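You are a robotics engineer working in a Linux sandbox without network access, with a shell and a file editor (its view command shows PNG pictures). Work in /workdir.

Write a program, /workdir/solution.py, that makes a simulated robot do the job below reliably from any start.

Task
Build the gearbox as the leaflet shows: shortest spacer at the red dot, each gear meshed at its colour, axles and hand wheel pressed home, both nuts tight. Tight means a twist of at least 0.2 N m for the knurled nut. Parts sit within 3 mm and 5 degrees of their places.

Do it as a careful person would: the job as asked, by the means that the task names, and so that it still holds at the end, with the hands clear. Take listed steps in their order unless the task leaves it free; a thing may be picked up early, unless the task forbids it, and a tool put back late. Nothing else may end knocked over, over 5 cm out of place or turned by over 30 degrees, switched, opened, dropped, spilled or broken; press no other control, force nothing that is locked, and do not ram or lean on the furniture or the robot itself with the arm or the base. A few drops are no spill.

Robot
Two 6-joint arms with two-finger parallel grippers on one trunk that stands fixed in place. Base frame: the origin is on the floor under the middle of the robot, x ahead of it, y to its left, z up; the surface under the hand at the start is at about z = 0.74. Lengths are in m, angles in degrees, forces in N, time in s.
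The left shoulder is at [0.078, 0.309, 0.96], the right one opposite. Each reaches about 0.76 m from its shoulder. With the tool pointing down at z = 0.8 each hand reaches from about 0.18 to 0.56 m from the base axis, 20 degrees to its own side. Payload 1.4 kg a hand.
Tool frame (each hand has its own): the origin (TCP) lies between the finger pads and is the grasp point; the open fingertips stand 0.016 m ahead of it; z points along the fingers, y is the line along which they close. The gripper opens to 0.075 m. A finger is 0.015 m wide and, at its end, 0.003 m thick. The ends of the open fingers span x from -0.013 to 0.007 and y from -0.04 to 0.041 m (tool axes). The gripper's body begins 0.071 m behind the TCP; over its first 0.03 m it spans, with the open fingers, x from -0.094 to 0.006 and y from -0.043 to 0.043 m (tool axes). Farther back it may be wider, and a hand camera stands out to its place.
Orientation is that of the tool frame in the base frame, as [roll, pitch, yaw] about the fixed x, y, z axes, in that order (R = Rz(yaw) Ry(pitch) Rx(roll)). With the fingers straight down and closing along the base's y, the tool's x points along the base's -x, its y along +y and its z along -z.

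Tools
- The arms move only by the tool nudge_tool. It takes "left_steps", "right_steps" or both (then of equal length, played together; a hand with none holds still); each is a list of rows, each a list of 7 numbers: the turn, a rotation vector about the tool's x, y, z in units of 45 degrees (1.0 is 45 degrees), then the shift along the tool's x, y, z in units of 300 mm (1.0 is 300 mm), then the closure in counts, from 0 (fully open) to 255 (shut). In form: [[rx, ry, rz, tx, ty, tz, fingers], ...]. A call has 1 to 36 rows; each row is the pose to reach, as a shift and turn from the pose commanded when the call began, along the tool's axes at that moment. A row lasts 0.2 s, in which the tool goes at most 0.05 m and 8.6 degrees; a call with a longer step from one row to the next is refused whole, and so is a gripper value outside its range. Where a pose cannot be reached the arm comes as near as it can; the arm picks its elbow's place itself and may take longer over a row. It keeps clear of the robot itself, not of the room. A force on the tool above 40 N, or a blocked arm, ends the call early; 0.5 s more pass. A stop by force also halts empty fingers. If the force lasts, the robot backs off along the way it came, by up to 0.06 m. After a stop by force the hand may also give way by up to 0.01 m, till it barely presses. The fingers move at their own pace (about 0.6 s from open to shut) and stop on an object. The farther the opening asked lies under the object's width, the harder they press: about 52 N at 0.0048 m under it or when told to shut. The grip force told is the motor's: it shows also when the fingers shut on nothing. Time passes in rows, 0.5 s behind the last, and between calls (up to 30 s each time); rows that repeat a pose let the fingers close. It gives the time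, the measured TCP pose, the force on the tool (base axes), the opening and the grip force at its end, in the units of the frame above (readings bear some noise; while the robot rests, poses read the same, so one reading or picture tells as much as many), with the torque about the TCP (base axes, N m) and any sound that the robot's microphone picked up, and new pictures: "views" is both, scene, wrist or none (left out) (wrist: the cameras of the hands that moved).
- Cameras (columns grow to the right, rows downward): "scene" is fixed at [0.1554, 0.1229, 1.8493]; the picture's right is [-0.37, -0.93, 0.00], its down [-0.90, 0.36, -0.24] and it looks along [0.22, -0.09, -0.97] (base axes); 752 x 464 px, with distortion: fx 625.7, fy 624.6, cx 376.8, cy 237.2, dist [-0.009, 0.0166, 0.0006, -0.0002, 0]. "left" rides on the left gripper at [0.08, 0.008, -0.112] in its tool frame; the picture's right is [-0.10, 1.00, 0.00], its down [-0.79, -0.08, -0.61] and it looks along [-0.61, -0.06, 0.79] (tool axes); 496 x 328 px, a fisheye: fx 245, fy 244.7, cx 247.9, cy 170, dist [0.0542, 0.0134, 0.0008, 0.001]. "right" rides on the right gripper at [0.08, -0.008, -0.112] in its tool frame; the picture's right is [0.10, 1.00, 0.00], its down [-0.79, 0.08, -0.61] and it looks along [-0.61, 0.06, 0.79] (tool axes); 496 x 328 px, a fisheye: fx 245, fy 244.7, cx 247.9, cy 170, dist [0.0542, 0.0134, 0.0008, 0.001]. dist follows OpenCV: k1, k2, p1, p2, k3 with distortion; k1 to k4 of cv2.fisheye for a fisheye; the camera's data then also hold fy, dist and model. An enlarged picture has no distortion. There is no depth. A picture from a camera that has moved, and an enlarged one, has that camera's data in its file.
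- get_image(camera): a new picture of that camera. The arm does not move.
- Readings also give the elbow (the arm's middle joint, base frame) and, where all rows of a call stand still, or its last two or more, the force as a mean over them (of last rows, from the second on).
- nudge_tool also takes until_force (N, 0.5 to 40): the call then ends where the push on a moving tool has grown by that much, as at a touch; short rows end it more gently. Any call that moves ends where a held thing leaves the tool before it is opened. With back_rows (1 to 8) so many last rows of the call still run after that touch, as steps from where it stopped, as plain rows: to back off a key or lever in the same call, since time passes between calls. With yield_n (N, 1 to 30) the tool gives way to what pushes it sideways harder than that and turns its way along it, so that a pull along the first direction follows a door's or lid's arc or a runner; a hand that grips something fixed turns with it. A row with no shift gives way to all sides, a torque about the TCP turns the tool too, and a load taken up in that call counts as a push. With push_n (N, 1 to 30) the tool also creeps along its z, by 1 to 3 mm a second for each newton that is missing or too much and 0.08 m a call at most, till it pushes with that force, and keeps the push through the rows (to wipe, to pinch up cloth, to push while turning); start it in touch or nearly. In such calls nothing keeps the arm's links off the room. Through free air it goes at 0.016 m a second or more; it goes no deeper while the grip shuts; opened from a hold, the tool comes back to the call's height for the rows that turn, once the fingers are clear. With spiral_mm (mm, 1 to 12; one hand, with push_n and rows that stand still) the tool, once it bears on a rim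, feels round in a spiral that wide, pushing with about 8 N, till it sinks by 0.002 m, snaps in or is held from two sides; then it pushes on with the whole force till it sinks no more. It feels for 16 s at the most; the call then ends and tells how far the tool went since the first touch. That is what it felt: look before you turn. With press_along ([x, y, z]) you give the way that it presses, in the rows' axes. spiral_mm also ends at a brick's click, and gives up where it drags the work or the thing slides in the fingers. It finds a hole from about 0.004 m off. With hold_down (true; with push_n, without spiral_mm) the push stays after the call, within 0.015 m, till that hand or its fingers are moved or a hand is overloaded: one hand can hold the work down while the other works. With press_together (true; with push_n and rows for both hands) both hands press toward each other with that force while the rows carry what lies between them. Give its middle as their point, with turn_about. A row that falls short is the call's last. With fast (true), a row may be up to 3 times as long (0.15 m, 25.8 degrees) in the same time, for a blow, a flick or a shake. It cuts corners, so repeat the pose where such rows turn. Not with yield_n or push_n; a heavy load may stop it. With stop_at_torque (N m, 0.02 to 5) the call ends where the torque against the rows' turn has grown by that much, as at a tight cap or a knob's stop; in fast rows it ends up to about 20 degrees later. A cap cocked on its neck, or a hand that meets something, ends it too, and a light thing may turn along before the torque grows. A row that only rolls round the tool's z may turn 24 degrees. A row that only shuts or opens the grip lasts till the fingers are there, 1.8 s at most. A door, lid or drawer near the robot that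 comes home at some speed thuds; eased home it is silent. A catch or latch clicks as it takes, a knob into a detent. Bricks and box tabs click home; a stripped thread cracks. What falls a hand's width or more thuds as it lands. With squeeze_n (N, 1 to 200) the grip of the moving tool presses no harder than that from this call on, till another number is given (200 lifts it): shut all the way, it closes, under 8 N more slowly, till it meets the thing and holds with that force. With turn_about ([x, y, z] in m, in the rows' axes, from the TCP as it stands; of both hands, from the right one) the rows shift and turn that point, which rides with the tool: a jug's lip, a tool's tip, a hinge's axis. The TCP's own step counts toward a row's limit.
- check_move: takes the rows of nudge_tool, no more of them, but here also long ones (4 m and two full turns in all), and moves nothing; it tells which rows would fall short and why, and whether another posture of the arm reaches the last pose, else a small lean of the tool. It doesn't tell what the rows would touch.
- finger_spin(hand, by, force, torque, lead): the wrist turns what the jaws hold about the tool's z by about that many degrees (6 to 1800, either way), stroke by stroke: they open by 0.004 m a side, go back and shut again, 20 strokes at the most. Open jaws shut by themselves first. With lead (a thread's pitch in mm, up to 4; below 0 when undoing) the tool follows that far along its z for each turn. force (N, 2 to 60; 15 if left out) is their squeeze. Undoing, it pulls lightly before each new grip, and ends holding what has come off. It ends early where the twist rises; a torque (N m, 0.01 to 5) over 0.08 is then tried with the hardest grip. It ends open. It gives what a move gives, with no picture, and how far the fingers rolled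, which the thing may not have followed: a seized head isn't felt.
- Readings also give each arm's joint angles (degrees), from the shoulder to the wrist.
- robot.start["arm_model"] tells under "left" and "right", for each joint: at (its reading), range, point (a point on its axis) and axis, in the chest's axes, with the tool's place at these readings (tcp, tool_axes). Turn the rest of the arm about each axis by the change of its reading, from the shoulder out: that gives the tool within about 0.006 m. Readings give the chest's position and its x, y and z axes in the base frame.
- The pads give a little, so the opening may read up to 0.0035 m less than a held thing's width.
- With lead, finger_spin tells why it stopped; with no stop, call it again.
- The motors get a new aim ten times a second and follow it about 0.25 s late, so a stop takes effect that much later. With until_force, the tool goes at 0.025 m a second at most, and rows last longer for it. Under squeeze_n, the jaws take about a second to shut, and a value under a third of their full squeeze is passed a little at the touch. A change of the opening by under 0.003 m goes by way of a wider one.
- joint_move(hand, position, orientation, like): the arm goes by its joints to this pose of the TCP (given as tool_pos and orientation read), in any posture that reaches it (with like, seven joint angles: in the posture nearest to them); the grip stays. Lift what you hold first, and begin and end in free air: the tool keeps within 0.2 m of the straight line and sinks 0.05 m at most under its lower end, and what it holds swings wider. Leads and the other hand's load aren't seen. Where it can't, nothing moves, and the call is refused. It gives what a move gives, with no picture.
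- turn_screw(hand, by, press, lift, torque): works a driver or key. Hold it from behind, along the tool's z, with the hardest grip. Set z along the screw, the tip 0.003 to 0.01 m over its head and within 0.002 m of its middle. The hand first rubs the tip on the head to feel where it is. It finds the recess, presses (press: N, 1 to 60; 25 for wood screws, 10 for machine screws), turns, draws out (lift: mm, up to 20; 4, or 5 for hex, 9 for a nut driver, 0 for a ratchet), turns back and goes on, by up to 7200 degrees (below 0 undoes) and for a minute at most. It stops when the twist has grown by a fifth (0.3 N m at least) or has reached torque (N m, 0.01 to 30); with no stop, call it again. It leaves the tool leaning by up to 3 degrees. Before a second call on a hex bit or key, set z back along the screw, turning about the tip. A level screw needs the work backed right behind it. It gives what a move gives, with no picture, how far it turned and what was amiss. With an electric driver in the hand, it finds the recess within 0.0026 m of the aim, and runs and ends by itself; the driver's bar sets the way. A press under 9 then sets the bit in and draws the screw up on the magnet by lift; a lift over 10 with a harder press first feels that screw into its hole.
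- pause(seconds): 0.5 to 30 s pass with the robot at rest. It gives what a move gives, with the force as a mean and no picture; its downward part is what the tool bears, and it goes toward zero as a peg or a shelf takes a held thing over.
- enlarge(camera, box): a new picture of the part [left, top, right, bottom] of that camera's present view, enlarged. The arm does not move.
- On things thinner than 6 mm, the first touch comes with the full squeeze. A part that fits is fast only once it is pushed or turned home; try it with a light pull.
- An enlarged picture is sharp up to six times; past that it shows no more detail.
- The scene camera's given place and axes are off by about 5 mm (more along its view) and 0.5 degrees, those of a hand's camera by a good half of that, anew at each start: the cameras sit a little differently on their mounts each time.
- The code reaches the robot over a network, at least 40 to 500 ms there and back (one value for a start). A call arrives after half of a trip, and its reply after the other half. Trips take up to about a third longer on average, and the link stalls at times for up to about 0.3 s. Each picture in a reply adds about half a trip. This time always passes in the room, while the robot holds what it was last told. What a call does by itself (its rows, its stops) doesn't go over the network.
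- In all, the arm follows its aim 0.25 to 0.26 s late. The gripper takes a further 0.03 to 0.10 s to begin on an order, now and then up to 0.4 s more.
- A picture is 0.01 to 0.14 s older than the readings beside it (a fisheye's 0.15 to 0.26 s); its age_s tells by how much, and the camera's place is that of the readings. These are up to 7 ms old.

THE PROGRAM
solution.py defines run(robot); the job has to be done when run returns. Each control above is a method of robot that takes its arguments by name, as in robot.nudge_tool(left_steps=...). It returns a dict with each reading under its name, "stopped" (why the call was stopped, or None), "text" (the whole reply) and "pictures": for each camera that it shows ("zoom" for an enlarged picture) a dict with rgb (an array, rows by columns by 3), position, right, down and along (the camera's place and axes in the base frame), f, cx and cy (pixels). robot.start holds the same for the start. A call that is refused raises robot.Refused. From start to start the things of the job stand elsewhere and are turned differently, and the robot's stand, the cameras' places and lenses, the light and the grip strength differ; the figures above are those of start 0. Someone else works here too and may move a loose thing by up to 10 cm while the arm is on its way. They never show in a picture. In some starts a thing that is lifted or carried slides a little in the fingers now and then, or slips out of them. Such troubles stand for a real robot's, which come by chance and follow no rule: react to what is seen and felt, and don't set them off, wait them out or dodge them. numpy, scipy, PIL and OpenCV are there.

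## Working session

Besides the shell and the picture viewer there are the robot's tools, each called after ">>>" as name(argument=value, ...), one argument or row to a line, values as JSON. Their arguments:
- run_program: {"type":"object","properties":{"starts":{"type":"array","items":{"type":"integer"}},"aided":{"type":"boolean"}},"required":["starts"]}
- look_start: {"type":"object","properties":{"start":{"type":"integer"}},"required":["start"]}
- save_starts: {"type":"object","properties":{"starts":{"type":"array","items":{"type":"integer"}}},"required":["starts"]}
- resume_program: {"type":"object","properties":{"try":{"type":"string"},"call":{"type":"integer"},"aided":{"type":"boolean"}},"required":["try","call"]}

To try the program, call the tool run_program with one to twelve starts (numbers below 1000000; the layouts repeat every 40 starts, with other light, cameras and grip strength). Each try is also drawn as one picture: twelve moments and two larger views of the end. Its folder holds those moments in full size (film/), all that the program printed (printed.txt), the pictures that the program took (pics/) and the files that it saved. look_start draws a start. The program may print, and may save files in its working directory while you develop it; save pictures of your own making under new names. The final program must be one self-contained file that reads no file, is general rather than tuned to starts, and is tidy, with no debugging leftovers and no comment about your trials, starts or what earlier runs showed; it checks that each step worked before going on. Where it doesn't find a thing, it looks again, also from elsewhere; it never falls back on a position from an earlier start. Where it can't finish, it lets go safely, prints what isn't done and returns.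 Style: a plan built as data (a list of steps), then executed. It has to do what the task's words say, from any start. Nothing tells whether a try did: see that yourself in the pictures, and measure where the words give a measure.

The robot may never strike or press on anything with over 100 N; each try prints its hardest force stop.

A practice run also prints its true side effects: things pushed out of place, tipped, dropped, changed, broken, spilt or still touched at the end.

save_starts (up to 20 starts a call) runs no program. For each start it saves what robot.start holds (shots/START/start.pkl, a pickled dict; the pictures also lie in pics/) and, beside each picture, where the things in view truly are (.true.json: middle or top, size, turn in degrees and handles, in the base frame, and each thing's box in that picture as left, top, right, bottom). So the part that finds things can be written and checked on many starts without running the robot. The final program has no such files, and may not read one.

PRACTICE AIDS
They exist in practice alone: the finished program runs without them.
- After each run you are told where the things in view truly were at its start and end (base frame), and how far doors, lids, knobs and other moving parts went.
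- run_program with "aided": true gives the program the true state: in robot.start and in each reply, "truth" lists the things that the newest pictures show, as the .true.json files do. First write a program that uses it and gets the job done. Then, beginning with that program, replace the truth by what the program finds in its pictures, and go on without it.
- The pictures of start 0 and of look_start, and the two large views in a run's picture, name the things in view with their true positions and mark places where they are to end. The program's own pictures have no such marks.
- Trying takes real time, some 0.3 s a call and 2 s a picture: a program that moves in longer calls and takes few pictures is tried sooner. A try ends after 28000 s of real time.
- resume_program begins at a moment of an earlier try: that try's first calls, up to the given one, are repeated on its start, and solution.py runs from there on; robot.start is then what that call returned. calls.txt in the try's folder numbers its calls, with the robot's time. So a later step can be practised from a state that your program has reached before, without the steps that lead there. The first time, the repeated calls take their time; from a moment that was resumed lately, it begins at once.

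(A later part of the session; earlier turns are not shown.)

```bash
cd /workdir && cat src/80_mount.py src/90_job.py
```

```text
# ---------------------------------------------------------------- picking and mounting

def grips(hand, part):
    """Whether the shut fingers, whose pads give a little, stand as wide as this part is."""
    return abs(hand.width + 1.5 - part.kind.width) < 3


def check_hold(hand):
    if not grips(hand, hand.holds):
        raise Trouble(f"the {hand.holds.name} is not in the fingers")


def take(route):
    """Shuts the fingers on the route's part."""
    hand, part = route.hand, route.part
    hand.fingers(0)
    hand.holds, hand.grip = part, inv(hand.tool) @ part.pose
    hand.grip[1, 3] -= (hand.grip @ part.kind.frame)[1, 3]
    check_hold(hand)


def hold(route, height=0.0):
    """Where the tool takes hold of the route's part as that stands now, or a pose over it."""
    part, yaws = route.part, grip_yaws(route.part)
    nearest = yaws[np.abs(wrap(yaws - route.pick_yaw)).argmin()]
    return holding_pose(part.kind, raised(part.pose, route.high + height), nearest, route.lean)


def headroom(part, tool):
    """How far the part stands above the fingertips."""
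    top = carry(part.pose, part.shape.corners)[:, 2].max()
    return top - carry(tool, FINGERS[1][0].corners)[:, 2].min()


def release(hand, tool):
    """Lowers the tool to this pose, lets its part go there, and lifts the fingers clear."""
    part = hand.holds
    hand.move(raised(tool, -2), step=2)
    part.pose = part.rest = tool @ hand.grip
    hand.fingers(part.kind.width + 2 * GAP)
    hand.holds = None
    hand.move(raised(tool, headroom(part, tool) + 8), step=4)


def reach_round(route, bench):
    """Looks at the route's part from near by, and steers the open fingers round it. If it does not
    show from down there, another look from above tells whether it is gone or only hidden."""
    hand, part, width = route.hand, route.part, route.part.kind.width
    over, relief = headroom(part, hold(route)), Relief(bench.solids(part))
    lookout = max((in_reach(hand, hold(route, over + more)) for more in range(20, 100, 8)),
                  key=lambda at: min(relief.margin(hand_skin(at, width + 20)), 7))
    travel(hand, lookout, bench, opening=width + 20)
    for is_hidden in (False, True):
        find_loose(hand, part, bench)
        hand.move(hold(route, over + 5), hold(route), step=4, opening=width + 2 * GAP)
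        if is_hidden or see_loose(hand, part, bench, 4):
            break
        hand.move(hold(route, over + 5), lookout, step=4)
    for allowed in (2.2, 2.2, 2.5, 3, 3.5):
        miss = (hold(route) - hand.tool)[:3, 3]
        if norm(miss) < allowed:
            return
        if norm(miss) < 20:
            hand.send([pose(0.7 * miss) @ hand.aim])
            see_loose(hand, part, bench, 4)
    hand.baulked.append(hold(route))
    raise Trouble(f"the fingers do not get round the {part.name}")


def pick(route, bench):
    """Takes the route's part and lifts it a little."""
    hand, part = route.hand, route.part
    reach_round(route, bench)
    part.rest = raised(part.pose, part.rest[2, 3] - part.pose[2, 3])
    if part.fallen and route.high:
        hand.send([raised(hand.aim, min((hold(route) - hand.tool)[2, 3], 0) - 2.5)] * 2)
    take(route)
    hand.move(hold(route, 30), step=5)
    check_hold(hand)
    if lifts_tray(hand, bench):
        release(hand, part.rest @ inv(hand.grip))
        raise Impasse(f"the {part.name} is wedged on the rim of its tray")


def set_down(route, at, yaw, bench):
    """Stands the part in the hand on the bench or on a tray."""
    hand, part, kind = route.hand, route.part, route.part.kind

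    def tool(height):
        turn = yaw_of(holding_pose(kind, np.eye(4), yaw, route.lean) @ hand.grip)
        return raised(spun(at, turn), height) @ inv(hand.grip)

    travel(hand, tool(30), bench)
    check_hold(hand)
    see_grip(hand, bench)
    release(hand, tool(0))


# The way of a hooking fingertip: how far beyond and how far over the part's far rim it passes.
HOOK = ((-10, 15), (6, 6), (6, 0), (2, -6), (-12, -6), (-28, -6), (-22, 4), (-22, 20))


def draw_near(hand, part, bench):
    """Hooks the shut fingers over a low part that is too far out for a grip, and pulls it in."""
    bearing, relief = hand.bearing(part.pose[:3, 3]), Relief(bench.solids(part))
    out = radial(bearing)

    def path(turn):
        rim = part.pose[:3, 3] + part.shape.height * UP + part.kind.width / 2 * out
        return [pose(rim + beyond * out + over * UP - turn @ (-3, 0, FINGERTIP), turn)
                for beyond, over in HOOK]

    def leeway(turn):
        return min(min(hand.room(tool) / DEG, relief.margin(hand_skin(tool, 0)))
                   for tool in path(turn))

    turn = max((tool_turn(bearing, lean) @ rot(side * np.pi / 2 * UP)
                for lean in np.arange(20, 60) * DEG for side in (-1, 1)), key=leeway)
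    if leeway(turn) <= 0 or part.shape.height > part.kind.width:
        raise Trouble(f"no hand gets at the {part.name}")
    travel(hand, path(turn)[0], bench, opening=part.kind.width + 20)
    find_loose(hand, part, bench)
    hand.fingers(0)
    hand.move(*path(turn), step=3)
    part.pose = pose(-38 * out) @ part.pose


# Where a part is aimed in one attempt after the other: at its seat as seen, then round about it.
# The first number counts away from the arm's foot.
ASIDES = [(0, 0), (0, 0), (-1.3, 0), (0, 0), (-0.4, 1.2), (-0.4, -1.2), (1.2, 0), (0, 0), (-2.3, 0),
          (-1.2, 2), (-1.2, -2), (1.2, 2), (1.2, -2), (2.3, 0)]
WRIST = (-44, 0, -220)          # the point of the tool from which a blocked arm pushes


class Mounting:
    """Brings the part in a hand to its seat. Heights are counted from the seat."""

    def __init__(self, route, step, bench):
        self.route, self.step, self.bench = route, step, bench
        self.hand, self.part = route.hand, route.part
        self.entry = step.entry - step.level
        self.bores = grid(STUD_X if self.part.shape is BRIDGE else (0,), (0,), (0,))
        self.lag = np.zeros(3)          # how far a sinking tool stays beside its commanded place
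        self.twist_lag = 0.0
        self.sway = np.zeros(3)         # how far the rod's top stands off its place
        self.aside = np.zeros(3)        # how far beside the seat the part is aimed
        self.turn = 0.0                 # the same for the teeth of a gear
        self.hand.heard = ""

    @property
    def seat(self):
        """The pose that the part is to end in, turned as the hand will bring it."""
        step, base = self.step, self.bench.base
        held = tool_turn(self.route.place_yaw, self.route.lean) @ self.hand.grip[:3, :3]
        yaw = yaw_of(held) - yaw_of(base)
        if self.part.shape is BRIDGE:
            yaw = 0
        elif step.action == "mesh":
            driver = yaw_of(self.bench.mounted(PLAN[PLAN.index(step) - 1]).seat)
            meshed = self.turn - (PINION_TEETH.count * driver + np.pi) / WHEEL_TEETH.count
            yaw += wrap(meshed - yaw, 2 * np.pi / WHEEL_TEETH.count)
        return pose(self.sway) @ base @ upright(step.x, 0, step.level, yaw)

    @property
    def offset(self):
        """The part's pose as seen from its seat."""
        return inv(self.seat) @ self.hand.tool @ self.hand.grip

    @property
    def height(self):
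        """Under load the arm bends, so that it is read deeper than it is."""
        return carry(self.offset, self.bores)[:, 2].max() + 0.15 * max(self.hand.force[2], 0)

    @property
    def is_on(self):
        return self.height < self.entry - 2.8

    @property
    def astray(self):
        return norm((carry(self.offset, self.bores) - self.bores)[:, :2]).max() > 4

    @property
    def slant(self):
        """Where a leant hand slips to when its part is held up; drawn back, it pushes straight."""
        return self.hand.tool[:3, :3] @ unit(self.hand.grip[:3, 3] - WRIST) * (1, 1, 0)

    def tool_at(self, height):
        part = pose(self.aside - self.lag) @ self.seat @ upright(0, 0, height, -self.twist_lag)
        return part @ inv(self.hand.grip)

    def go(self, height, step=2.0, back=0.0):
        self.hand.move(pose(-back * self.slant) @ self.tool_at(height), step=step)
        check_hold(self.hand)

    def see_sway(self):
        """Axles and the orange gear's hub have play; the bridge must also meet the firm studs."""
        step, bench = self.step, self.bench
        if step.entry == AXLE_TOP:
            axle = bench.mounted(step._replace(part="axle"))
            return see_rod_top(self.hand, AXLE, axle, bench)
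        if self.part.shape in (HAND_WHEEL, BRIDGE):
            gear = bench.mounted(step._replace(part="orange gear", x=AXLE_X[3]))
            return see_rod_top(self.hand, HUB_ROD, gear, bench) / len(self.bores)
        return np.zeros(3)

    def approach(self):
        """Carries the part over its seat, by way of a place from which the seat shows."""
        hand, bench, step = self.hand, self.bench, self.step
        height = (STUD_TOP + 14 if step.entry else 14) - step.level
        rod = AXLE_X[3] if self.part.shape is BRIDGE else step.x
        marks = carry(bench.base, 8 * radial(np.arange(6)) + (rod, 0, step.entry + 1))
        if step.entry:
            travel(hand, viewpoint(hand, self.tool_at(height), marks, bench), bench)
        elif norm(self.offset[:2, 3]) > 10:
            travel(hand, in_reach(hand, self.tool_at(height + STUD_TOP)), bench)
            see_base(hand, bench)
            self.go(height, step=15)
        check_hold(hand)
        see_grip(hand, bench)
        see_base(hand, bench)
        self.sway = self.see_sway()
        self.go(height, step=8)
        hand.take_aim()

    def hover(self, height):
        self.go(self.entry + height, back=0.8)
        miss = self.seat[:3, :3] @ self.offset[:3, 3] - self.aside + 0.8 * self.slant
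        self.lag += 0.5 * miss * (1, 1, 0)
        self.twist_lag += 0.5 * yaw_of(self.offset)

    def enter(self):
        """Lowers the part onto its rod or into its hole, and tells whether it went on."""
        self.hover(8)
        follow_base(self.hand, self.bench)
        self.hover(4)
        for depth, back in ((7, 0),) if self.part.shape is BRIDGE else ((5, 2), (10, 8)):
            if not self.is_on:
                self.go(self.entry - depth, back=back)
        if not self.is_on and self.part.shape is not BRIDGE:
            self.wriggle()
        return self.is_on and ("snap" in self.hand.heard or not self.astray)

    def wriggle(self):
        """Turns the part to and fro under a light push, so that its chamfer finds the way."""
        hand, relief = self.hand, Relief(self.bench.solids(self.part))
        pushing = pose(-4 * self.slant) @ self.tool_at(self.entry - 8)
        tools = [turned(pushing, 12 * DEG * np.sin(phase) * UP, self.seat[:3, 3])
                 for phase in np.linspace(0, 2 * np.pi, 13)]
        hand.move(pushing, *(tool for tool in tools if hand.room(tool) > 0
                             and relief.margin(hand_skin(raised(tool, 8), hand.width))), step=5)
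        check_hold(hand)

    def sink(self, to):
        """Lowers the part along its rod; where it catches, it is lifted and turned a little."""
        for _ in range(16):
            goal = max(self.height - 16, to - 1)
            self.go(goal, step=3)
            if self.height < to + 4.5:
                return True
            if self.height > goal + 5:
                self.go(min(self.height + 6, self.entry - 1), step=3)
                self.turn += 2 * np.pi / WHEEL_TEETH.count * 0.38
                self.go(self.height)
        return False

    def press(self):
        """Presses ever harder until the part snaps in, and once more to bring it right home.
        An axle has first to be so deep in its hole that the push cannot tip it over."""
        hand = self.hand
        if self.part.shape is AXLE:
            self.go(self.entry - 13, back=6)
            if self.height > self.entry - 6.5:
                return False
        for beyond in (8, 11, 14, 17, 19):
            snapped = "snap" in hand.heard
            self.go(-beyond)
            if snapped or hand.force[2] > 30:
                break
        return "snap" in hand.heard or self.height < 3

    def bring_home(self):
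        if self.step.action == "press":
            return self.press()
        return self.sink(THREAD if self.step.action == "screw" else self.route.drop)

    def let_go(self):
        """Takes the load off, opens the fingers and lifts them clear."""
        hand, part, step = self.hand, self.part, self.step
        height = self.height
        self.go(height, step=5)
        top = max(STUD_TOP - step.level, height + part.shape.height)
        away = self.tool_at(top - part.kind.tips + 12)
        seat = inv(self.bench.base) @ pose(-self.sway) @ self.seat
        self.bench.seat(part, raised(seat, THREAD * (step.action == "screw")))
        hand.fingers(part.kind.width + 5)
        hand.holds = None
        hand.move(away, step=8)
        hand.take_aim()

    def run(self):
        """Tries to put the part on, measuring anew each time, and lets it go once it is home."""
        for aside in ASIDES:
            self.aside = rot(self.hand.bearing(self.seat[:3, 3]) * UP) @ (*aside, 0)
            self.approach()
            if self.enter() and self.bring_home():
                return self.let_go()
            self.go(self.entry + 14, step=4)
        raise Trouble(f"the {self.part.name} does not go on")


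# ---------------------------------------------------------------- the job

ATTEMPTS = 6                    # at a step
CHOICES = 12                    # of a grip, while the robot finds the chosen one out of reach


class Job:
    """Carries out steps, one hand at a time, and gets over what goes wrong in them."""

    def __init__(self, robot):
        self.hands = [Hand(robot, "left"), Hand(robot, "right")]
        self.hand = None                # the hand that is out over the bench
        self.route = None               # how the part in it was taken
        self.part = None                # the part that was last reached for
        self.bench = None
        self.looks = 0

    def get_ready(self):
        """Calibrates both arms and finds everything on the bench."""
        calibration, pictures = Calibration(self.hands), []
        for hand in self.hands:
            swing(hand, home(hand))
        for hand in self.hands:
            pictures += calibrate(hand, calibration)
            measured = 0
            for picture in survey(hand):
                pictures.append(picture)
                measured += measured < 2 and measure_fingers(hand, calibration)
        calibration.weed()
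        for picture in pictures:
            picture.place()
        self.bench = Bench(calibration.base)
        self.bench.take_stock(pictures, ())

    def use(self, hand):
        """Sends the hand that is out back home, unless it is the one that is wanted."""
        if self.hand not in (None, hand):
            travel(self.hand, home(self.hand), self.bench)
        self.hand = hand

    def seek_at(self, name, place):
        """Looks closely for a part that may lie in any way at this place."""
        self.use(min(self.hands, key=lambda hand: norm(hand.foot - place)))
        pictures = list(close_views(self.hand, place, KINDS[name].shape.size, self.bench))
        part = examine(pictures, name, place, self.bench) if pictures else None
        if part:
            self.bench.parts.append(part)

    def seek(self, name, pictures, places, known):
        """Seeks round these places for the parts of this name that stand at no known place."""
        bench = self.bench
        doubtful = [part for part in bench.loose(name)
                    if all(norm((part.pose - other.pose)[:3, 3]) > 6 for other in known)]
        bench.parts = [part for part in bench.parts if part not in doubtful]
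        for near in places:
            if not bench.missing(name):
                break
            for place in stray_places(pictures, KINDS[name].shape, near, bench):
                if bench.missing(name):
                    self.seek_at(name, place)
        bench.parts += doubtful[:bench.missing(name)]

    def look_again(self):
        """Surveys the whole bench anew, each time from other places."""
        self.use(None)
        self.looks += 1
        aside = (0, -25, 20)[self.looks % 3]
        pictures = [picture for hand in self.hands for picture in survey(hand, aside)]
        self.bench.find_base(pictures)
        self.bench.take_stock(pictures, [hand.holds for hand in self.hands])
        return pictures

    def choose(self, step, parts):
        """The best plan for any of these parts at whose ends the arm stays clear of the robot."""
        for _ in range(CHOICES):
            plan = cheapest(best_plan(self.hands, part, step, self.bench) for part in parts)
            cost, route, spot = plan
            if cost == np.inf:
                break
            goal = self.bench.base @ upright(step.x, 0, step.level) if spot is None else spot
            end = holding_pose(route.part.kind, raised(goal, route.high + route.drop),
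                               route.place_yaw, route.lean)
            self.use(route.hand)
            if route.hand.reaches([hold(route), end], route.part.kind.width + 2 * GAP):
                break
        return plan

    def fetch(self, step):
        """Gets a part for this step into a hand that can bring it to its seat."""
        bench = self.bench
        for _ in range(6):
            parts = bench.loose(step.part)
            if not parts:
                raise Trouble(f"no {step.part} is to be seen")
            cost, route, spot = self.choose(step, parts)
            self.part = route.part or parts[0]
            if cost == np.inf:
                self.use(min(self.hands, key=lambda hand: norm(hand.foot - parts[0].pose[:3, 3])))
                draw_near(self.hand, parts[0], bench)
                continue
            self.route = route
            pick(route, bench)
            if spot is None:
                return
            set_down(route, raised(spot, route.drop), route.place_yaw, bench)
            self.part.fallen = self.part.shape is BRIDGE        # off its rack, it lies flat
            if tilt_of(spot) > DEG:
                bench.parts.remove(self.part)
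                self.seek_at(step.part, carry(spot, self.part.shape.middle))
        raise Trouble(f"no hand can bring the {step.part} to its seat")

    def mount(self, step):
        if not any(hand.holds for hand in self.hands):
            self.fetch(step)
        route, bench = self.route, self.bench
        self.use(route.hand)
        route = mount_route(route, step, bench, Relief(bench.solids(route.part)))
        if route.cost == np.inf:
            self.put_back()
            raise Trouble(f"the {step.part} cannot be brought to its seat as it is held")
        Mounting(route, step, bench).run()

    def put_back(self):
        self.use(self.route.hand)
        set_down(self.route, self.route.part.rest, self.route.pick_yaw, self.bench)

    def reseat(self, step):
        """Takes hold of a mounted part that stands too high, and brings it down."""
        bench, part = self.bench, self.bench.mounted(step)
        route = cheapest(pick_routes(self.hands, part, Relief(bench.solids(part))))
        if route.cost == np.inf:
            raise Trouble(f"no hand gets at the {part.name}")
        self.use(route.hand)
        self.route = route = route._replace(place_yaw=route.pick_yaw)
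        travel(route.hand, hold(route, 30), bench, opening=part.kind.width + 2 * GAP)
        see_base(route.hand, bench)
        route.hand.move(hold(route), step=4)
        take(route)
        mounting = Mounting(route, step, bench)
        mounting.bring_home()
        mounting.let_go()

    def screw(self, step):
        for _ in range(CHOICES):
            screwing = Screwing(self.hands, step, self.bench)
            self.use(screwing.hand)
            if self.hand.reaches([screwing.hold(yaw) for yaw in screwing.yaws], screwing.opening):
                break
        screwing.run()

    def is_home(self, step):
        """Looks whether the step's part has gone all the way down."""
        if self.hand is None or self.route.lean < 0:
            hand, place = self.route.hand, carry(self.bench.base, (step.x, 0, STUD_TOP + 35))
            self.use(hand)
            travel(hand, in_reach(hand, pose(place, tool_turn(hand.bearing(place), 15 * DEG))),
                   self.bench, opening=FULL_OPEN)
        return see_seated(self.hand, step, self.bench) < 2.8

    def attempt(self, step):
        """Does what is left to do of a step, and checks that its part is home."""
        if not self.bench.mounted(step):
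            self.mount(step)
        part, remedies = self.bench.mounted(step), [self.reseat] * 2
        if step.action == "screw":
            self.is_home(step)
            self.screw(step)
            remedies = [self.screw]
        while not self.is_home(step):
            if not remedies:
                raise Trouble(f"the {step.part} stands too high")
            remedies.pop()(step)
        self.bench.seat(part, upright(step.x, 0, step.level, yaw_of(part.seat)))

    def free_hand(self):
        """After a mishap, opens fingers that have lost their part."""
        hand = self.hand
        if hand and hand.holds and not grips(hand, hand.holds):
            hand.holds.pose, hand.holds.fallen = hand.tool @ hand.grip, True
            hand.holds = None
            hand.fingers(hand.width + 2 * GAP)

    def recover(self, step, closely):
        """Finds everything anew, and with `closely` also a part for this step that has fallen."""
        bench, part = self.bench, self.part
        held = any(hand.holds for hand in self.hands)
        if part in bench.loose(step.part) and not held:
            bench.parts.remove(part)
            closely = closely or part.fallen
        known = bench.loose(step.part)
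        pictures = self.look_again()
        if closely and not held and not bench.mounted(step):
            places = [part.pose] if part and part.name == step.part else bench.trays + [bench.base]
            self.seek(step.part, pictures, [at[:3, 3] for at in places], known)
            for part in bench.loose(step.part):
                seat = inv(bench.base) @ part.pose
                in_line = norm(seat[:2, 3] - (step.x, 0)) < 4 and tilt_of(seat) < 0.1
                if in_line and seat[2, 3] < step.entry - 3:
                    bench.seat(part, upright(step.x, 0, seat[2, 3], yaw_of(seat)))

    def carry_out(self, step):
        for number in range(ATTEMPTS):
            try:
                if number:
                    self.recover(step, closely=number > 1)
                return self.attempt(step)
            except Trouble as trouble:
                self.free_hand()
                if number == ATTEMPTS - 1:
                    raise
                print(f"Looking again, since {trouble}.")

    def leave(self):
        """Puts back what is still held, and takes the hands clear."""
        try:
            if any(hand.holds for hand in self.hands):
                self.put_back()
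            self.use(None)
        except Exception as trouble:
            print(f"The hands are not clear, since {trouble}.")


def run(robot):
    job, left = Job(robot), list(PLAN)
    try:
        job.get_ready()
        while left:
            job.carry_out(left[0])
            left.pop(0)
    except Exception as trouble:        # whatever the cause, the hands have to let go and withdraw
        print(f"Stopped, since {trouble}. Not done:", ", ".join(step.part for step in left))
    else:
        print("The gearbox is built.")
    job.leave()
```

```bash
cd /workdir && cat src/20_arm.py src/77_stray.py
```

```text
# ---------------------------------------------------------------- the arms

# The arm with its upper arm upright and its forearm level, from the foot of the first joint.
JOINT_POINTS = np.array([[0, 0, 0], [20, 0, 40.9], [20, 0, 304.9], [265, 0, 364.9],
                         [265, 0, 290.9], [265, 0, 290.9]])
JOINT_AXES = np.array([[0, 0, 1], [0, 1, 0], [0, 1, 0], [0, 1, 0], [1, 0, 0], [0, 0, 1]], float)
JOINT_RANGE = DEG * np.array([[-120, 120], [-60, 118], [-48, 85], [-178, -2], [-88, 88],
                              [-118, 118]])
TOOL_DOWN = np.diag([-1.0, 1.0, -1.0])
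TOOL_AT_ZERO = pose((221, 0, 124.6), TOOL_DOWN)
LINK_MASS = np.array([0.1, 1.2, 0.9, 0.45, 0.35, 0.7])
LINK_MIDDLE = np.array([[20, 0, 41], [20, 0, 173], [142, 0, 335], [285, 0, 328], [265, 0, 256],
                        [265, 0, 225]])
FULL_OPEN = 75.0
FINGERTIP = 14.5                # how far the fingers stand ahead of the tool's origin

# What an arm's readings leave out, each with its usual value and its spread: joint offsets, sag
# for each N m, the camera's shift and turn on its mount, and the shift and turn of the whole arm.
ERROR_MEAN = np.r_[np.zeros(6), DEG * np.array([0.045, 0.06, 0.45, 1.1]), np.zeros(9),
                   DEG * np.array([0, -0.8, 0])]
ERROR_SPREAD = np.r_[DEG * np.array([0.7, 1, 1, 4, 4, 4]), DEG * np.array([0.02, 0.06, 0.2, 0.5]),
                     [3, 3, 3], [0.3 * DEG] * 3, [12, 12, 8], DEG * np.array([0.2, 0.5, 0.1])]
JOINT_ERROR, SAG_ERROR = slice(0, 6), slice(6, 10)
MOUNT_ERROR, ARM_ERROR = slice(10, 16), slice(16, 22)
RESTING = np.diag([1.3] * 3 + [0.4 * DEG] * 3) ** 2     # how a tool comes to rest off its command


def link_poses(angles, foot):
    """How each link is moved from where it lies with all joints at zero."""
    links, link = [], pose(foot)
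    for angle, point, axis in zip(angles, JOINT_POINTS, JOINT_AXES):
        turn = rot(angle * axis)
        link = link @ pose(point - turn @ point, turn)
        links.append(link)
    return np.array(links)


def forward(angles, foot):
    return link_poses(angles, foot)[-1] @ TOOL_AT_ZERO


def inverse(tool, foot):
    """The joint angles for a tool pose; out of reach, the elbow comes out straight."""
    wrist = carry(tool, (-44, 0, -166.3)) - foot
    swing = np.arctan2(wrist[1], wrist[0])
    local = rot(-swing * UP) @ tool[:3, :3] @ TOOL_DOWN
    pitch = np.arctan2(local[0, 2], local[2, 2])
    out = np.hypot(wrist[0], wrist[1]) + 74 * np.sin(pitch) - 20
    high = wrist[2] + 74 * np.cos(pitch) - 40.9
    upper, fore = 264.0, np.hypot(245, 60)
    bend = np.arccos(np.clip((out ** 2 + high ** 2 - upper ** 2 - fore ** 2) / (2 * upper * fore),
                             -1, 1))
    shoulder = np.arctan2(out, high) - np.arctan2(fore * np.sin(bend), upper + fore * np.cos(bend))
    elbow = bend - np.arctan2(245, 60)
    return np.array([swing, shoulder, elbow, pitch - shoulder - elbow,
                     -np.arcsin(np.clip(local[1, 2], -1, 1)), np.arctan2(local[1, 0], local[1, 1])])


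def joint_room(angles):
    return np.minimum(angles - JOINT_RANGE[:, 0], JOINT_RANGE[:, 1] - angles).min()


def gravity_torques(links):
    """What each joint bears of the arm's own weight, in N m."""
    turns, places = links[:, :3, :3], links[:, :3, 3]
    middles, points, axes = (np.einsum("nij,nj->ni", turns, v)
                             for v in (LINK_MIDDLE, JOINT_POINTS, JOINT_AXES))
    lever = np.cumsum((LINK_MASS[:, None] * (middles + places))[::-1], 0)[::-1] \
        - np.cumsum(LINK_MASS[::-1])[::-1, None] * (points + places)
    return 9.81e-3 * (lever[:, 0] * axes[:, 1] - lever[:, 1] * axes[:, 0])


def true_tool(read, foot, error):
    """Where the tool really is when it is read at this pose."""
    angles = inverse(read, foot)
    links = link_poses(angles, foot)
    bent = angles + error[JOINT_ERROR] + np.r_[0, error[SAG_ERROR], 0] * gravity_torques(links)
    last_link = pose(foot) @ twist(error[ARM_ERROR]) @ link_poses(bent, np.zeros(3))[-1]
    return last_link @ inv(links[-1]) @ read


def tool_turn(yaw, lean=0.0):
    """Fingers down, the camera facing toward `yaw`, the fingertips leant that way by `lean`."""
    return rot(yaw * UP) @ TOOL_DOWN @ rot((0, -lean, 0))


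def finger(side, *levels):
    """A piece of a finger, from (z, back edge, inner face, outer face) at each level."""
    return Solid([(x, side * y, z) for z, back, inner, outer in levels
                  for x in (back, 5.7) for y in (inner, outer)])


FINGER_LEVELS = ((FINGERTIP, -5.3, 0, 2.8), (-14.5, -31.3, 0.3, 8), (-44, -60, 2, 21),
                 (-50, -94, 0, 25), (-68, -94, 0, 28))
FINGERS = {side: [finger(side, *FINGER_LEVELS[i:i + 2]) for i in range(4)] for side in (-1, 1)}
HAND_BODY = [block((-94, 7), (-52, 52), (-62, -86)), drum(31, -200, -86, x=-44),
             block((-90, -44), (-20, 20), (-115, -86))]
CAMERA_STALK = block((-15, 94), (-21, 21), (-126, -98))
WRIST_MOTOR = block((235, 365), (-35, 35), (258, 400))
HAND_CORNERS = np.vstack([solid.corners for solid in HAND_BODY + [CAMERA_STALK]])
DECK_FRONT, DECK_TOP = 166.0, 866.0     # the robot's body, on which the arms stand
SHOULDER_RADIUS = 90.0                  # how far a hand has to keep from each arm's first axis


def hand_solids(tool, width):
    solids = [(tool, solid) for solid in HAND_BODY]
    for side, pieces in FINGERS.items():
        at = tool @ pose((0, side * width / 2, 0))
        solids += [(at, piece) for piece in pieces]
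    return solids


def meets_body(angles, foot):
    corners = carry(forward(angles, foot), HAND_CORNERS)
    at_deck = (corners[:, 0] < DECK_FRONT) & (corners[:, 2] < DECK_TOP)
    return (at_deck | (norm(np.abs(corners[:, :2]) - np.abs(foot[:2])) < SHOULDER_RADIUS)).any()


class Hand:
    """One arm with its gripper and camera. Its poses are true ones unless named `read`."""

    def __init__(self, robot, name):
        self.robot, self.name = robot, name
        model, start = robot.start["arm_model"][name], robot.start
        self.side = np.sign(model["point"][0][1])
        chest = 1000 * np.round(start["chest position"], 3)
        self.foot = chest + 1000 * np.array(model["point"][0])
        self.lens = start["pictures"][name]
        self.error = ERROR_MEAN.copy()
        self.white = np.ones(3)         # the colour in which its camera shows white
        self.heard = ""
        self.note(start)
        self.read = pose(chest + 1000 * np.array(model["tcp"]),
                         rot(rotvec(np.array(model["tool_axes"]).T)))
        self.read_mount = inv(self.read) @ camera_pose(self.lens)
        self.aim = self.read            # the pose last commanded, as it would be read
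        self.doubt = np.zeros((6, 6))   # its covariance: after a stop it is only roughly known
        self.opening = FULL_OPEN        # the opening last commanded
        self.holds = None               # the part in the fingers, and its pose in the tool's frame
        self.grip = None
        self.baulked = []               # poses that have proved to be of no use

    def call(self, control, **arguments):
        try:
            return getattr(self.robot, control)(**arguments)
        except self.robot.Refused as refusal:
            raise Trouble(f"the robot refused a call ({refusal})") from refusal

    def note(self, reply):
        self.reply = reply
        self.heard += " ".join(line for line in reply["text"].splitlines() if "heard" in line)
        self.read = pose(1000 * np.array(reply[self.name + "_tool_pos"]), Rotation.from_euler(
            "xyz", reply[self.name + "_orientation"], degrees=True).as_matrix())
        self.width = 1000 * reply[self.name + "_grip_width"]
        self.force = np.array(reply.get(self.name + "_mean force", reply[self.name + "_ft_force"]))
        return reply

    @property
    def tool(self):
        return true_tool(self.read, self.foot, self.error)

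    @property
    def mount(self):
        return self.read_mount @ twist(self.error[MOUNT_ERROR])

    def reading_for(self, tool):
        read = tool
        for _ in range(4):
            read = read @ inv(true_tool(read, self.foot, self.error)) @ tool
        return read

    def angles_for(self, tool):
        """Close to the joint angles that would be read with the tool at this pose."""
        mounted = inv(pose(self.foot) @ twist(self.error[ARM_ERROR])) @ tool
        sag = np.r_[0, self.error[SAG_ERROR], 0] * (0, 10, 5, 0.3, 0, 0)
        return inverse(mounted, np.zeros(3)) - self.error[JOINT_ERROR] - sag

    def room(self, tool):
        """How far the nearest joint stays from its end; none if the hand would meet the body."""
        angles = self.angles_for(tool)
        return 0.0 if meets_body(angles, self.foot) else joint_room(angles)

    def dislike(self, tool):
        """How like this pose is to those that have proved to be of no use, up to 1 for each."""
        near = [inv(other) @ tool for other in self.baulked if norm((other - tool)[:3, 3]) < 30]
        return sum(max(0.2, 1 - norm(rotvec(way)) / (30 * DEG)) for way in near)

    def reaches(self, tools, opening):
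        """Asks the robot whether it stays well clear of itself with the tool at these poses."""
        out = radial(self.bearing(tools[0][:3, 3]))
        free = pose(self.foot + 330 * out + 40 * UP, tool_turn(self.bearing(tools[0][:3, 3])))
        aims = [free] + [self.reading_for(pose(-5 * radial(self.bearing(tool[:3, 3]))) @ tool)
                         for tool in tools]
        verdict = self.call("check_move", **self.rows(aims, opening))["text"]
        short = re.findall(r"\d+", verdict.partition("fall short")[2].partition("(")[0])
        failed = [tool for row, tool in enumerate(tools, 2) if str(row) in short]
        self.baulked += failed
        return not failed

    def bearing(self, point):
        return np.arctan2(point[1] - self.foot[1], point[0] - self.foot[0])

    def rows(self, aims, opening):
        """Commanded poses, in the form in which the robot takes them."""
        closure = 255 * (1 - opening / FULL_OPEN)
        steps = [untwist(inv(self.aim) @ aim) for aim in aims]
        rows = [np.r_[s[3:] / (45 * DEG), s[:3] / 300, closure].tolist() for s in steps]
        return {self.name + "_steps": rows}

    def send(self, aims, opening=None, **options):
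        """Plays commanded poses, one to a row. Gives why the arm was stopped, or None."""
        if opening is not None:
            self.opening = float(np.clip(opening, 0, FULL_OPEN))
        while aims:
            aims = stepped(self.aim, aims[0], 45) + aims[1:]
            chunk, aims = aims[:36], aims[36:]
            reply = self.note(self.call("nudge_tool", **self.rows(chunk, self.opening), **options))
            self.aim, self.doubt = chunk[-1], carry_spread(inv(chunk[-1]) @ self.aim, self.doubt)
            if reply["stopped"] or "out of reach" in reply["text"]:
                self.aim, self.doubt = self.read, 9 * RESTING
            if reply["stopped"] and self.holds and "left the tool" in reply["stopped"]:
                raise Trouble(f"the {self.holds.name} slipped out of the fingers")
            if reply["stopped"]:
                return reply["stopped"]
        return None

    def move(self, *tools, step=25.0, opening=None, **options):
        """Goes in straight lines through these poses, by `step` mm to a row at the most."""
        aims = [self.aim]
        for tool in tools:
            aims += stepped(aims[-1], self.reading_for(tool), step)
        return self.send(aims[1:] + aims[-1:] * (step > 5), opening, **options)

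    def take_aim(self):
        """In free air, corrects what is known of the commanded pose by where the tool rests."""
        miss = untwist(inv(self.aim) @ self.read)
        if norm(miss[:3]) > 7:
            self.doubt = self.doubt + 9 * RESTING
        gain = self.doubt @ np.linalg.inv(self.doubt + RESTING)
        self.aim, self.doubt = self.aim @ twist(gain @ miss), self.doubt - gain @ self.doubt

    def fingers(self, opening, **options):
        self.send([self.aim], opening, **options)

    def look(self, points=None, margin=4.0):
        """A picture: the whole view, or enlarged round these points of the base frame."""
        if points is None:
            data = self.call("get_image", camera=self.name)["pictures"][self.name]
        else:
            pixels = lens_pixels(self.lens, carry(inv(self.tool @ self.mount), points))
            size = np.array(self.lens["rgb"].shape[1::-1])
            half = np.minimum(np.maximum(np.ptp(pixels, axis=0) / 2 + margin, 42), size / 2)
            middle = np.clip((pixels.min(0) + pixels.max(0)) / 2, half, size - half)
            box = [int(round(v)) for v in np.r_[middle - half, middle + half]]
            data = self.call("enlarge", camera=self.name, box=box)["pictures"]["zoom"]
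        self.read = camera_pose(data) @ inv(self.read_mount)
        if self.holds:
            self.holds.pose = self.tool @ self.grip
        return Picture(data, self)


# ---------------------------------------------------------------- finding a fallen part

CELL = np.array([2.5, 2.5, 4.0])
ROLLING = 220.0                 # how far a part may get from where it was lost
BASE_SIDES = walls(125, 40, 1, (-PLATE, 0)) + [block((-65, 65), (-35, -27), (-1, 0))]


def stray_key(picture, paint, near, bench):
    """How much each pixel looks like a thing of this paint that is not yet known, up to 1. Black
    and steel things are told by being narrow and unlike what lies on both their sides."""
    def unless(key, solids):
        return np.where(picture.open_view(solids), key, 0.15).astype(np.float32)

    alike = LEAFLET.solids + [solid for kind in KINDS.values() if kind.shape.paint == paint
                              for solid in kind.shape.solids]
    known = [(at, solid) for at, solid in bench.solids() if solid in alike]
    if paint in PAINTS:
        return unless(picture.key(paint), known)
    colours = np.log(picture.rgb / picture.hand.white + 10).astype(np.float32)
    width = 3 + int((30 if paint == "black" else 11) / picture.pixel_size(near))
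    darker, lighter = (cv2.morphologyEx(colours, way, np.ones((width, width)))
                       for way in (cv2.MORPH_BLACKHAT, cv2.MORPH_TOPHAT))
    grey = ramp(np.ptp(colours, axis=2), 0.5, 0.3)
    if paint == "black":
        return unless(grey * ramp(darker.min(2), 0.4, 1.0), known)
    key = np.maximum(unless(ramp(darker.max(2), 0.1, 0.3), bench.solids(*FLOORS)),
                     ramp(lighter.max(2), 0.1, 0.3))
    known += [(bench.base, solid) for solid in BASE.solids[1:] + BASE_SIDES]
    return unless(grey * key, known)


def stray_volume(pictures, paint, near, reach, bench):
    """The cells of the space over the bench round a place, and how much the pictures agree that
    each of them holds an unknown thing of this paint."""
    axes = (near[0] + span(reach, CELL[0]), near[1] + span(reach, CELL[1]),
            np.arange(TABLE, 848, CELL[2]))
    places = np.stack(np.meshgrid(*map(np.float32, axes), indexing="ij"), -1)
    total, weights = np.zeros((2, *places.shape[:3]), np.float32)
    for picture in pictures:
        key, mask = stray_key(picture, paint, np.r_[near[:2], TRAY], bench), picture.open_view()
        for i, strip in enumerate(places):
            pixels = picture.pixels(strip)
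            weight = sample(mask, pixels) * ramp(norm(strip - picture.eye), 650, 350)
            total[i] += weight * sample(key, pixels)
            weights[i] += weight
    return places, total / (weights + len(pictures) / 7)


def stances(shape):
    """Turns in which a fallen part may have come to rest."""
    step = min(7 / shape.size, 15 * DEG)
    if shape is BRIDGE:
        return [rot(yaw * UP) @ rot((0, pitch, 0))
                for yaw in span(np.pi, step) for pitch in span(0.24, 0.06)]
    tilts = np.array([20, 40, 60, 70, 80, 90] if shape.is_long else [10, 20, 30, 45, 70, 90]) * DEG
    return [np.eye(3)] + [rot(yaw * UP) @ rot((tilt, 0, 0)) for tilt in tilts
                          for yaw in np.arange(0, 2 * np.pi, step / np.sin(tilt))]


def stray_guesses(pictures, shape, near, reach, bench):
    """Poses in which the shape fills what shows of its paint, with none beside it; best first."""
    places, volume = stray_volume(pictures, shape.paint, near, reach, bench)
    merit = cv2.blur(volume, (3, 3))
    if shape is not AXLE:
        around = cv2.GaussianBlur(volume, (0, 0), shape.size / CELL[0] / 1.5)
        merit = np.sqrt(merit.clip(0)) * around
    cells = np.argwhere(merit > np.sort(merit.reshape(-1, volume.shape[2]), 0)[-250])
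    skin = np.vstack([solid.skin(3) for solid in shape.solids]) - shape.middle
    skin, half = np.random.default_rng(0).permutation(skin)[:80], np.abs(skin).max(0)
    middles, found = places[tuple(cells.T)], []

    def filled(points):
        inside = np.clip(cells[:, None] + np.round(points / CELL).astype(int),
                         0, np.array(volume.shape) - 1)
        return volume[tuple(inside.T)].mean(0)
    for turn in stances(shape):
        foot = middles[:, 2] + (skin @ turn[2]).min()
        cover = filled(skin * (1 - 2.5 / half) @ turn.T) \
            - 0.7 * filled(skin * (1 + 5 / half) @ turn.T) \
            - 0.001 * np.maximum(foot - TRAY, 0) - 0.02 * np.maximum(TABLE - 2 - foot, 0)
        for _ in range(4):
            middle = middles[cover.argmax()]
            found.append((cover.max(), pose(middle - turn @ shape.middle, turn)))
            cover[norm(middles - middle) < 25] = -1
    return [at for _, at in sorted(found, key=lambda each: -each[0])]


def stray_places(pictures, shape, near, bench):
    """Where round this place a fallen part is most likely to be."""
    places, guesses = [], stray_guesses(pictures, shape, near, ROLLING, bench)
    for at in guesses[:1] + [min(guesses, key=tilt_of)] + guesses:
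        if all(norm(carry(at, shape.middle) - other) > 40 for other in places):
            places.append(carry(at, shape.middle))
    return places[:5]


def close_views(hand, place, size, bench):
    """Enlarged pictures of a place, from above and from three sides."""
    tools, solids, around = [], bench.solids(), place + square(size / 2, size / 4)
    margin = clearance(hand, Relief(solids, TABLE + PLATE + STUD_TOP), 0)
    for yaw, lean in itertools.product(span(100, 20) * DEG, np.arange(-15, 50, 6) * DEG):
        turn = tool_turn(hand.bearing(place) + yaw, lean)
        sight = turn @ rot((0, -15 * DEG, 0)) @ UP
        for distance in 1.4 * size + np.arange(170, 300, 20):
            tool = pose(place - distance * sight - turn @ hand.mount[:3, 3], turn)
            if hand.room(tool) > 4 * DEG and margin(tool) == MARGINS[-1]:
                blocked = hidden(place - distance * sight, around, solids)
                tools.append((tool, sight, (1 - blocked.mean()) * sight[2] ** 2))
                break
    gaps = np.ones(len(tools))
    for _ in range(4 if tools else 0):
        tool, taken, _ = tools[np.argmax(gaps * [merit for _, _, merit in tools])]
        gaps = np.minimum(gaps, [norm(sight - taken) for _, sight, _ in tools])
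        travel(hand, tool, bench, opening=10)
        yield hand.look(place + (size + 25) * radial(np.arange(12) / 2))


def stray_starts(pictures, shape, place, solids, bench):
    """Poses near this place from which to fit a shape that may lie in any way."""
    cue, shifts = shape.cues[0], grid(span(6, 2), span(6, 2), span(12, 3))
    guesses = [at for at in stray_guesses(pictures, shape, place, shape.size + 30, bench)
               if norm((carry(at, shape.middle) - place)[:2]) < 20 + shape.size / 4]
    level = [at for at in guesses if tilt_of(at) < DEG][:2]
    scored = [best_shift(pictures, cue, at, shifts, 2, solids) for at in level + guesses[:30]]
    for at, _ in scored[:len(level)] + sorted(scored[len(level):], key=lambda each: -each[1])[:6]:
        at = fit(pictures, cue, at, stray_spread(shape), (4, 3, 2), solids).pose
        yield from both_ways(shape, at)


def stray_spread(shape):
    return np.array([5, 5, 5, 0.15, 0.15, 0.1 * (shape is BRIDGE)])


def examine(pictures, name, place, bench):
    """The part of this name as close pictures show it lying at about this place, or None."""
    solids = [(at, solid) for at, solid in bench.solids()
              if norm(carry(at, solid.corners.mean(0)) - place) < 170]

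    def rated(kind, start):
        shape = kind.shape
        found = refine(pictures, shape, start, start, stray_spread(shape), solids,
                       ((2, 1.5), (1.2, 0.8)))
        count = sum(len(edges_in_view(picture, shape, found.pose, solids)[1])
                    for picture in pictures)
        return found.support + 0.15 * np.log1p(count) - bench.fills(shape, found.pose), found, kind

    kinds = [each[name] for each in (KINDS, OVERTURNED) if name in each]
    options = [rated(kind, start) for kind in kinds
               for start in stray_starts(pictures, kind.shape, place, solids, bench)]
    if not options:
        return None
    for jog in np.random.default_rng(0).normal(size=(30, 6)) * (1.5, 1.5, 3, 0.06, 0.06, 0):
        _, found, kind = max(options, key=lambda option: option[0])
        middle = pose(kind.shape.middle)
        options.append(rated(kind, found.pose @ middle @ twist(jog) @ inv(middle)))
    least = 0.45 if kind.shape.paint in PAINTS else 0.62
    if found.support < least or bench.fills(kind.shape, found.pose):
        return None
    lowest = min(carry(found.pose, kind.shape.corners), key=lambda corner: corner[2])
    sunk = np.clip(bench.standing(lowest)[2, 3] - lowest[2], 0, 3)
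    return Part(name, raised(found.pose, sunk), kind)
```

```bash
cd /workdir && cat dev/calls.py && python3 dev/calls.py 045_start79 1 60 | cut -c1-200
```

```text
import pickle,sys,numpy as np
f=open(f'/workdir/runs/{sys.argv[1]}/calls.pkl','rb'); pickle.load(f); n=0
while n<int(sys.argv[3]):
    name,k,r=pickle.load(f); n+=1
    if n>=int(sys.argv[2]):
        h='left' if 'left_steps' in k else 'right'
        if isinstance(r,str) or name!='nudge_tool': print(n,name,r if isinstance(r,str) else r['text'][:150] if name=='check_move' else ''); continue
        print(n,len(k[h+'_steps']),h,r['time'],r.get(h+'_tool_pos'),r.get(h+'_orientation'),r.get(h+'_grip_width'),r.get(h+'_grasp_force'),r.get(h+'_ft_force'),r['stopped'] or '', *[l for l in r['text'].splitlines() if 'heard' in l])
1 16 left 178.4 [0.4708, 0.4596, 0.8023] [-177.9, 3.3, 177.9] 0.0343 0.0 [0.6, -0.4, 1.5] 
2 enlarge 
3 9 left 181.2 [0.4734, 0.4584, 0.7706] [-177.6, 3.3, 177.9] 0.0232 0.0 [-2.2, -2.1, 1.1] 
4 enlarge 
5 1 left 182.5 [0.4737, 0.4579, 0.7707] [-177.7, 3.3, 177.8] 0.0129 53.7 [-0.8, 0.2, 0.5] 
6 7 left 184.6 [0.4761, 0.4644, 0.7963] [-179.4, 3.2, 177.8] 0.0129 53.7 [-2.9, -1.0, -5.1] 
7 get_image 
8 18 left 188.9 [0.4737, 0.4597, 0.7701] [-177.8, 3.4, 177.9] 0.0129 53.6 [-2.7, -0.2, 4.9] 
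9 1 left 190.0 [0.4732, 0.4591, 0.7687] [-177.9, 3.4, 177.8] 0.0228 0.0 [-1.8, -1.3, 0.5] 
10 6 left 191.8 [0.473, 0.4589, 0.7873] [-177.9, 3.3, 177.8] 0.0228 0.1 [3.1, 0.8, -1.7] 
11 18 left 196.3 [0.4731, 0.4567, 0.8036] [-179.5, 1.8, -132.2] 0.0338 0.1 [0.0, -0.2, 1.4] 
12 enlarge 
13 9 left 199.1 [0.4739, 0.4596, 0.7732] [-179.4, 2.2, -132.1] 0.0228 0.0 [-0.1, -0.3, 1.1] 
14 enlarge 
15 1 left 200.4 [0.4732, 0.4597, 0.773] [-179.4, 2.2, -132.0] 0.0126 54.1 [2.6, 0.5, 3.2] 
16 7 left 202.4 [0.4736, 0.4668, 0.7956] [178.9, 3.4, -132.0] 0.0126 54.0 [0.9, 0.2, -6.1] 
17 get_image 
18 17 left 206.6 [0.472, 0.4594, 0.7721] [-179.3, 1.9, -132.0] 0.0126 53.7 [-4.4, -1.1, 5.7] 
19 1 left 207.6 [0.4723, 0.4596, 0.7703] [-179.2, 2.3, -132.0] 0.0228 0.0 [-0.2, 0.8, 1.4] 
20 6 left 209.4 [0.4729, 0.4593, 0.7884] [-179.2, 2.2, -132.0] 0.0228 0.1 [-0.3, 0.6, -1.7] 
21 33 left 217.1 [0.4752, 0.4642, 0.8001] [-178.3, 6.9, 98.4] 0.0338 0.0 [-0.7, -0.3, 1.4] 
22 enlarge 
23 9 left 219.8 [0.4749, 0.4593, 0.7697] [-178.0, 7.1, 98.1] 0.0228 0.0 [-0.8, 0.0, 1.3] 
24 enlarge 
25 1 left 221.2 [0.4749, 0.459, 0.769] [-178.3, 7.1, 98.1] 0.0126 53.9 [1.5, 1.3, 1.8] 
26 7 left 223.2 [0.4775, 0.4608, 0.7954] [-179.0, 6.7, 98.0] 0.0124 54.3 [0.2, 0.4, -5.5] 
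27 get_image 
28 19 left 227.8 [0.4762, 0.4569, 0.7683] [-178.5, 8.1, 98.8] 0.0122 53.8 [-3.0, -0.1, 8.6] 
29 1 left 228.8 [0.4749, 0.4582, 0.7663] [-178.3, 7.4, 98.8] 0.0232 0.4 [-2.9, -1.7, 4.6] 
30 6 left 230.6 [0.4751, 0.4579, 0.7839] [-178.1, 7.4, 98.6] 0.0232 0.1 [0.6, 1.2, -1.6] 
31 20 left 235.4 [0.2574, 0.4236, 0.9911] [-176.9, -1.3, 177.6] 0.0232 0.0 [0.5, -0.3, -0.1] Traceback (most recent call last):
  File "/workdir/dev/calls.py", line 4, in <module>
    name,k,r=pickle.load(f); n+=1
             ~~~~~~~~~~~^^^
EOFError: Ran out of input
```

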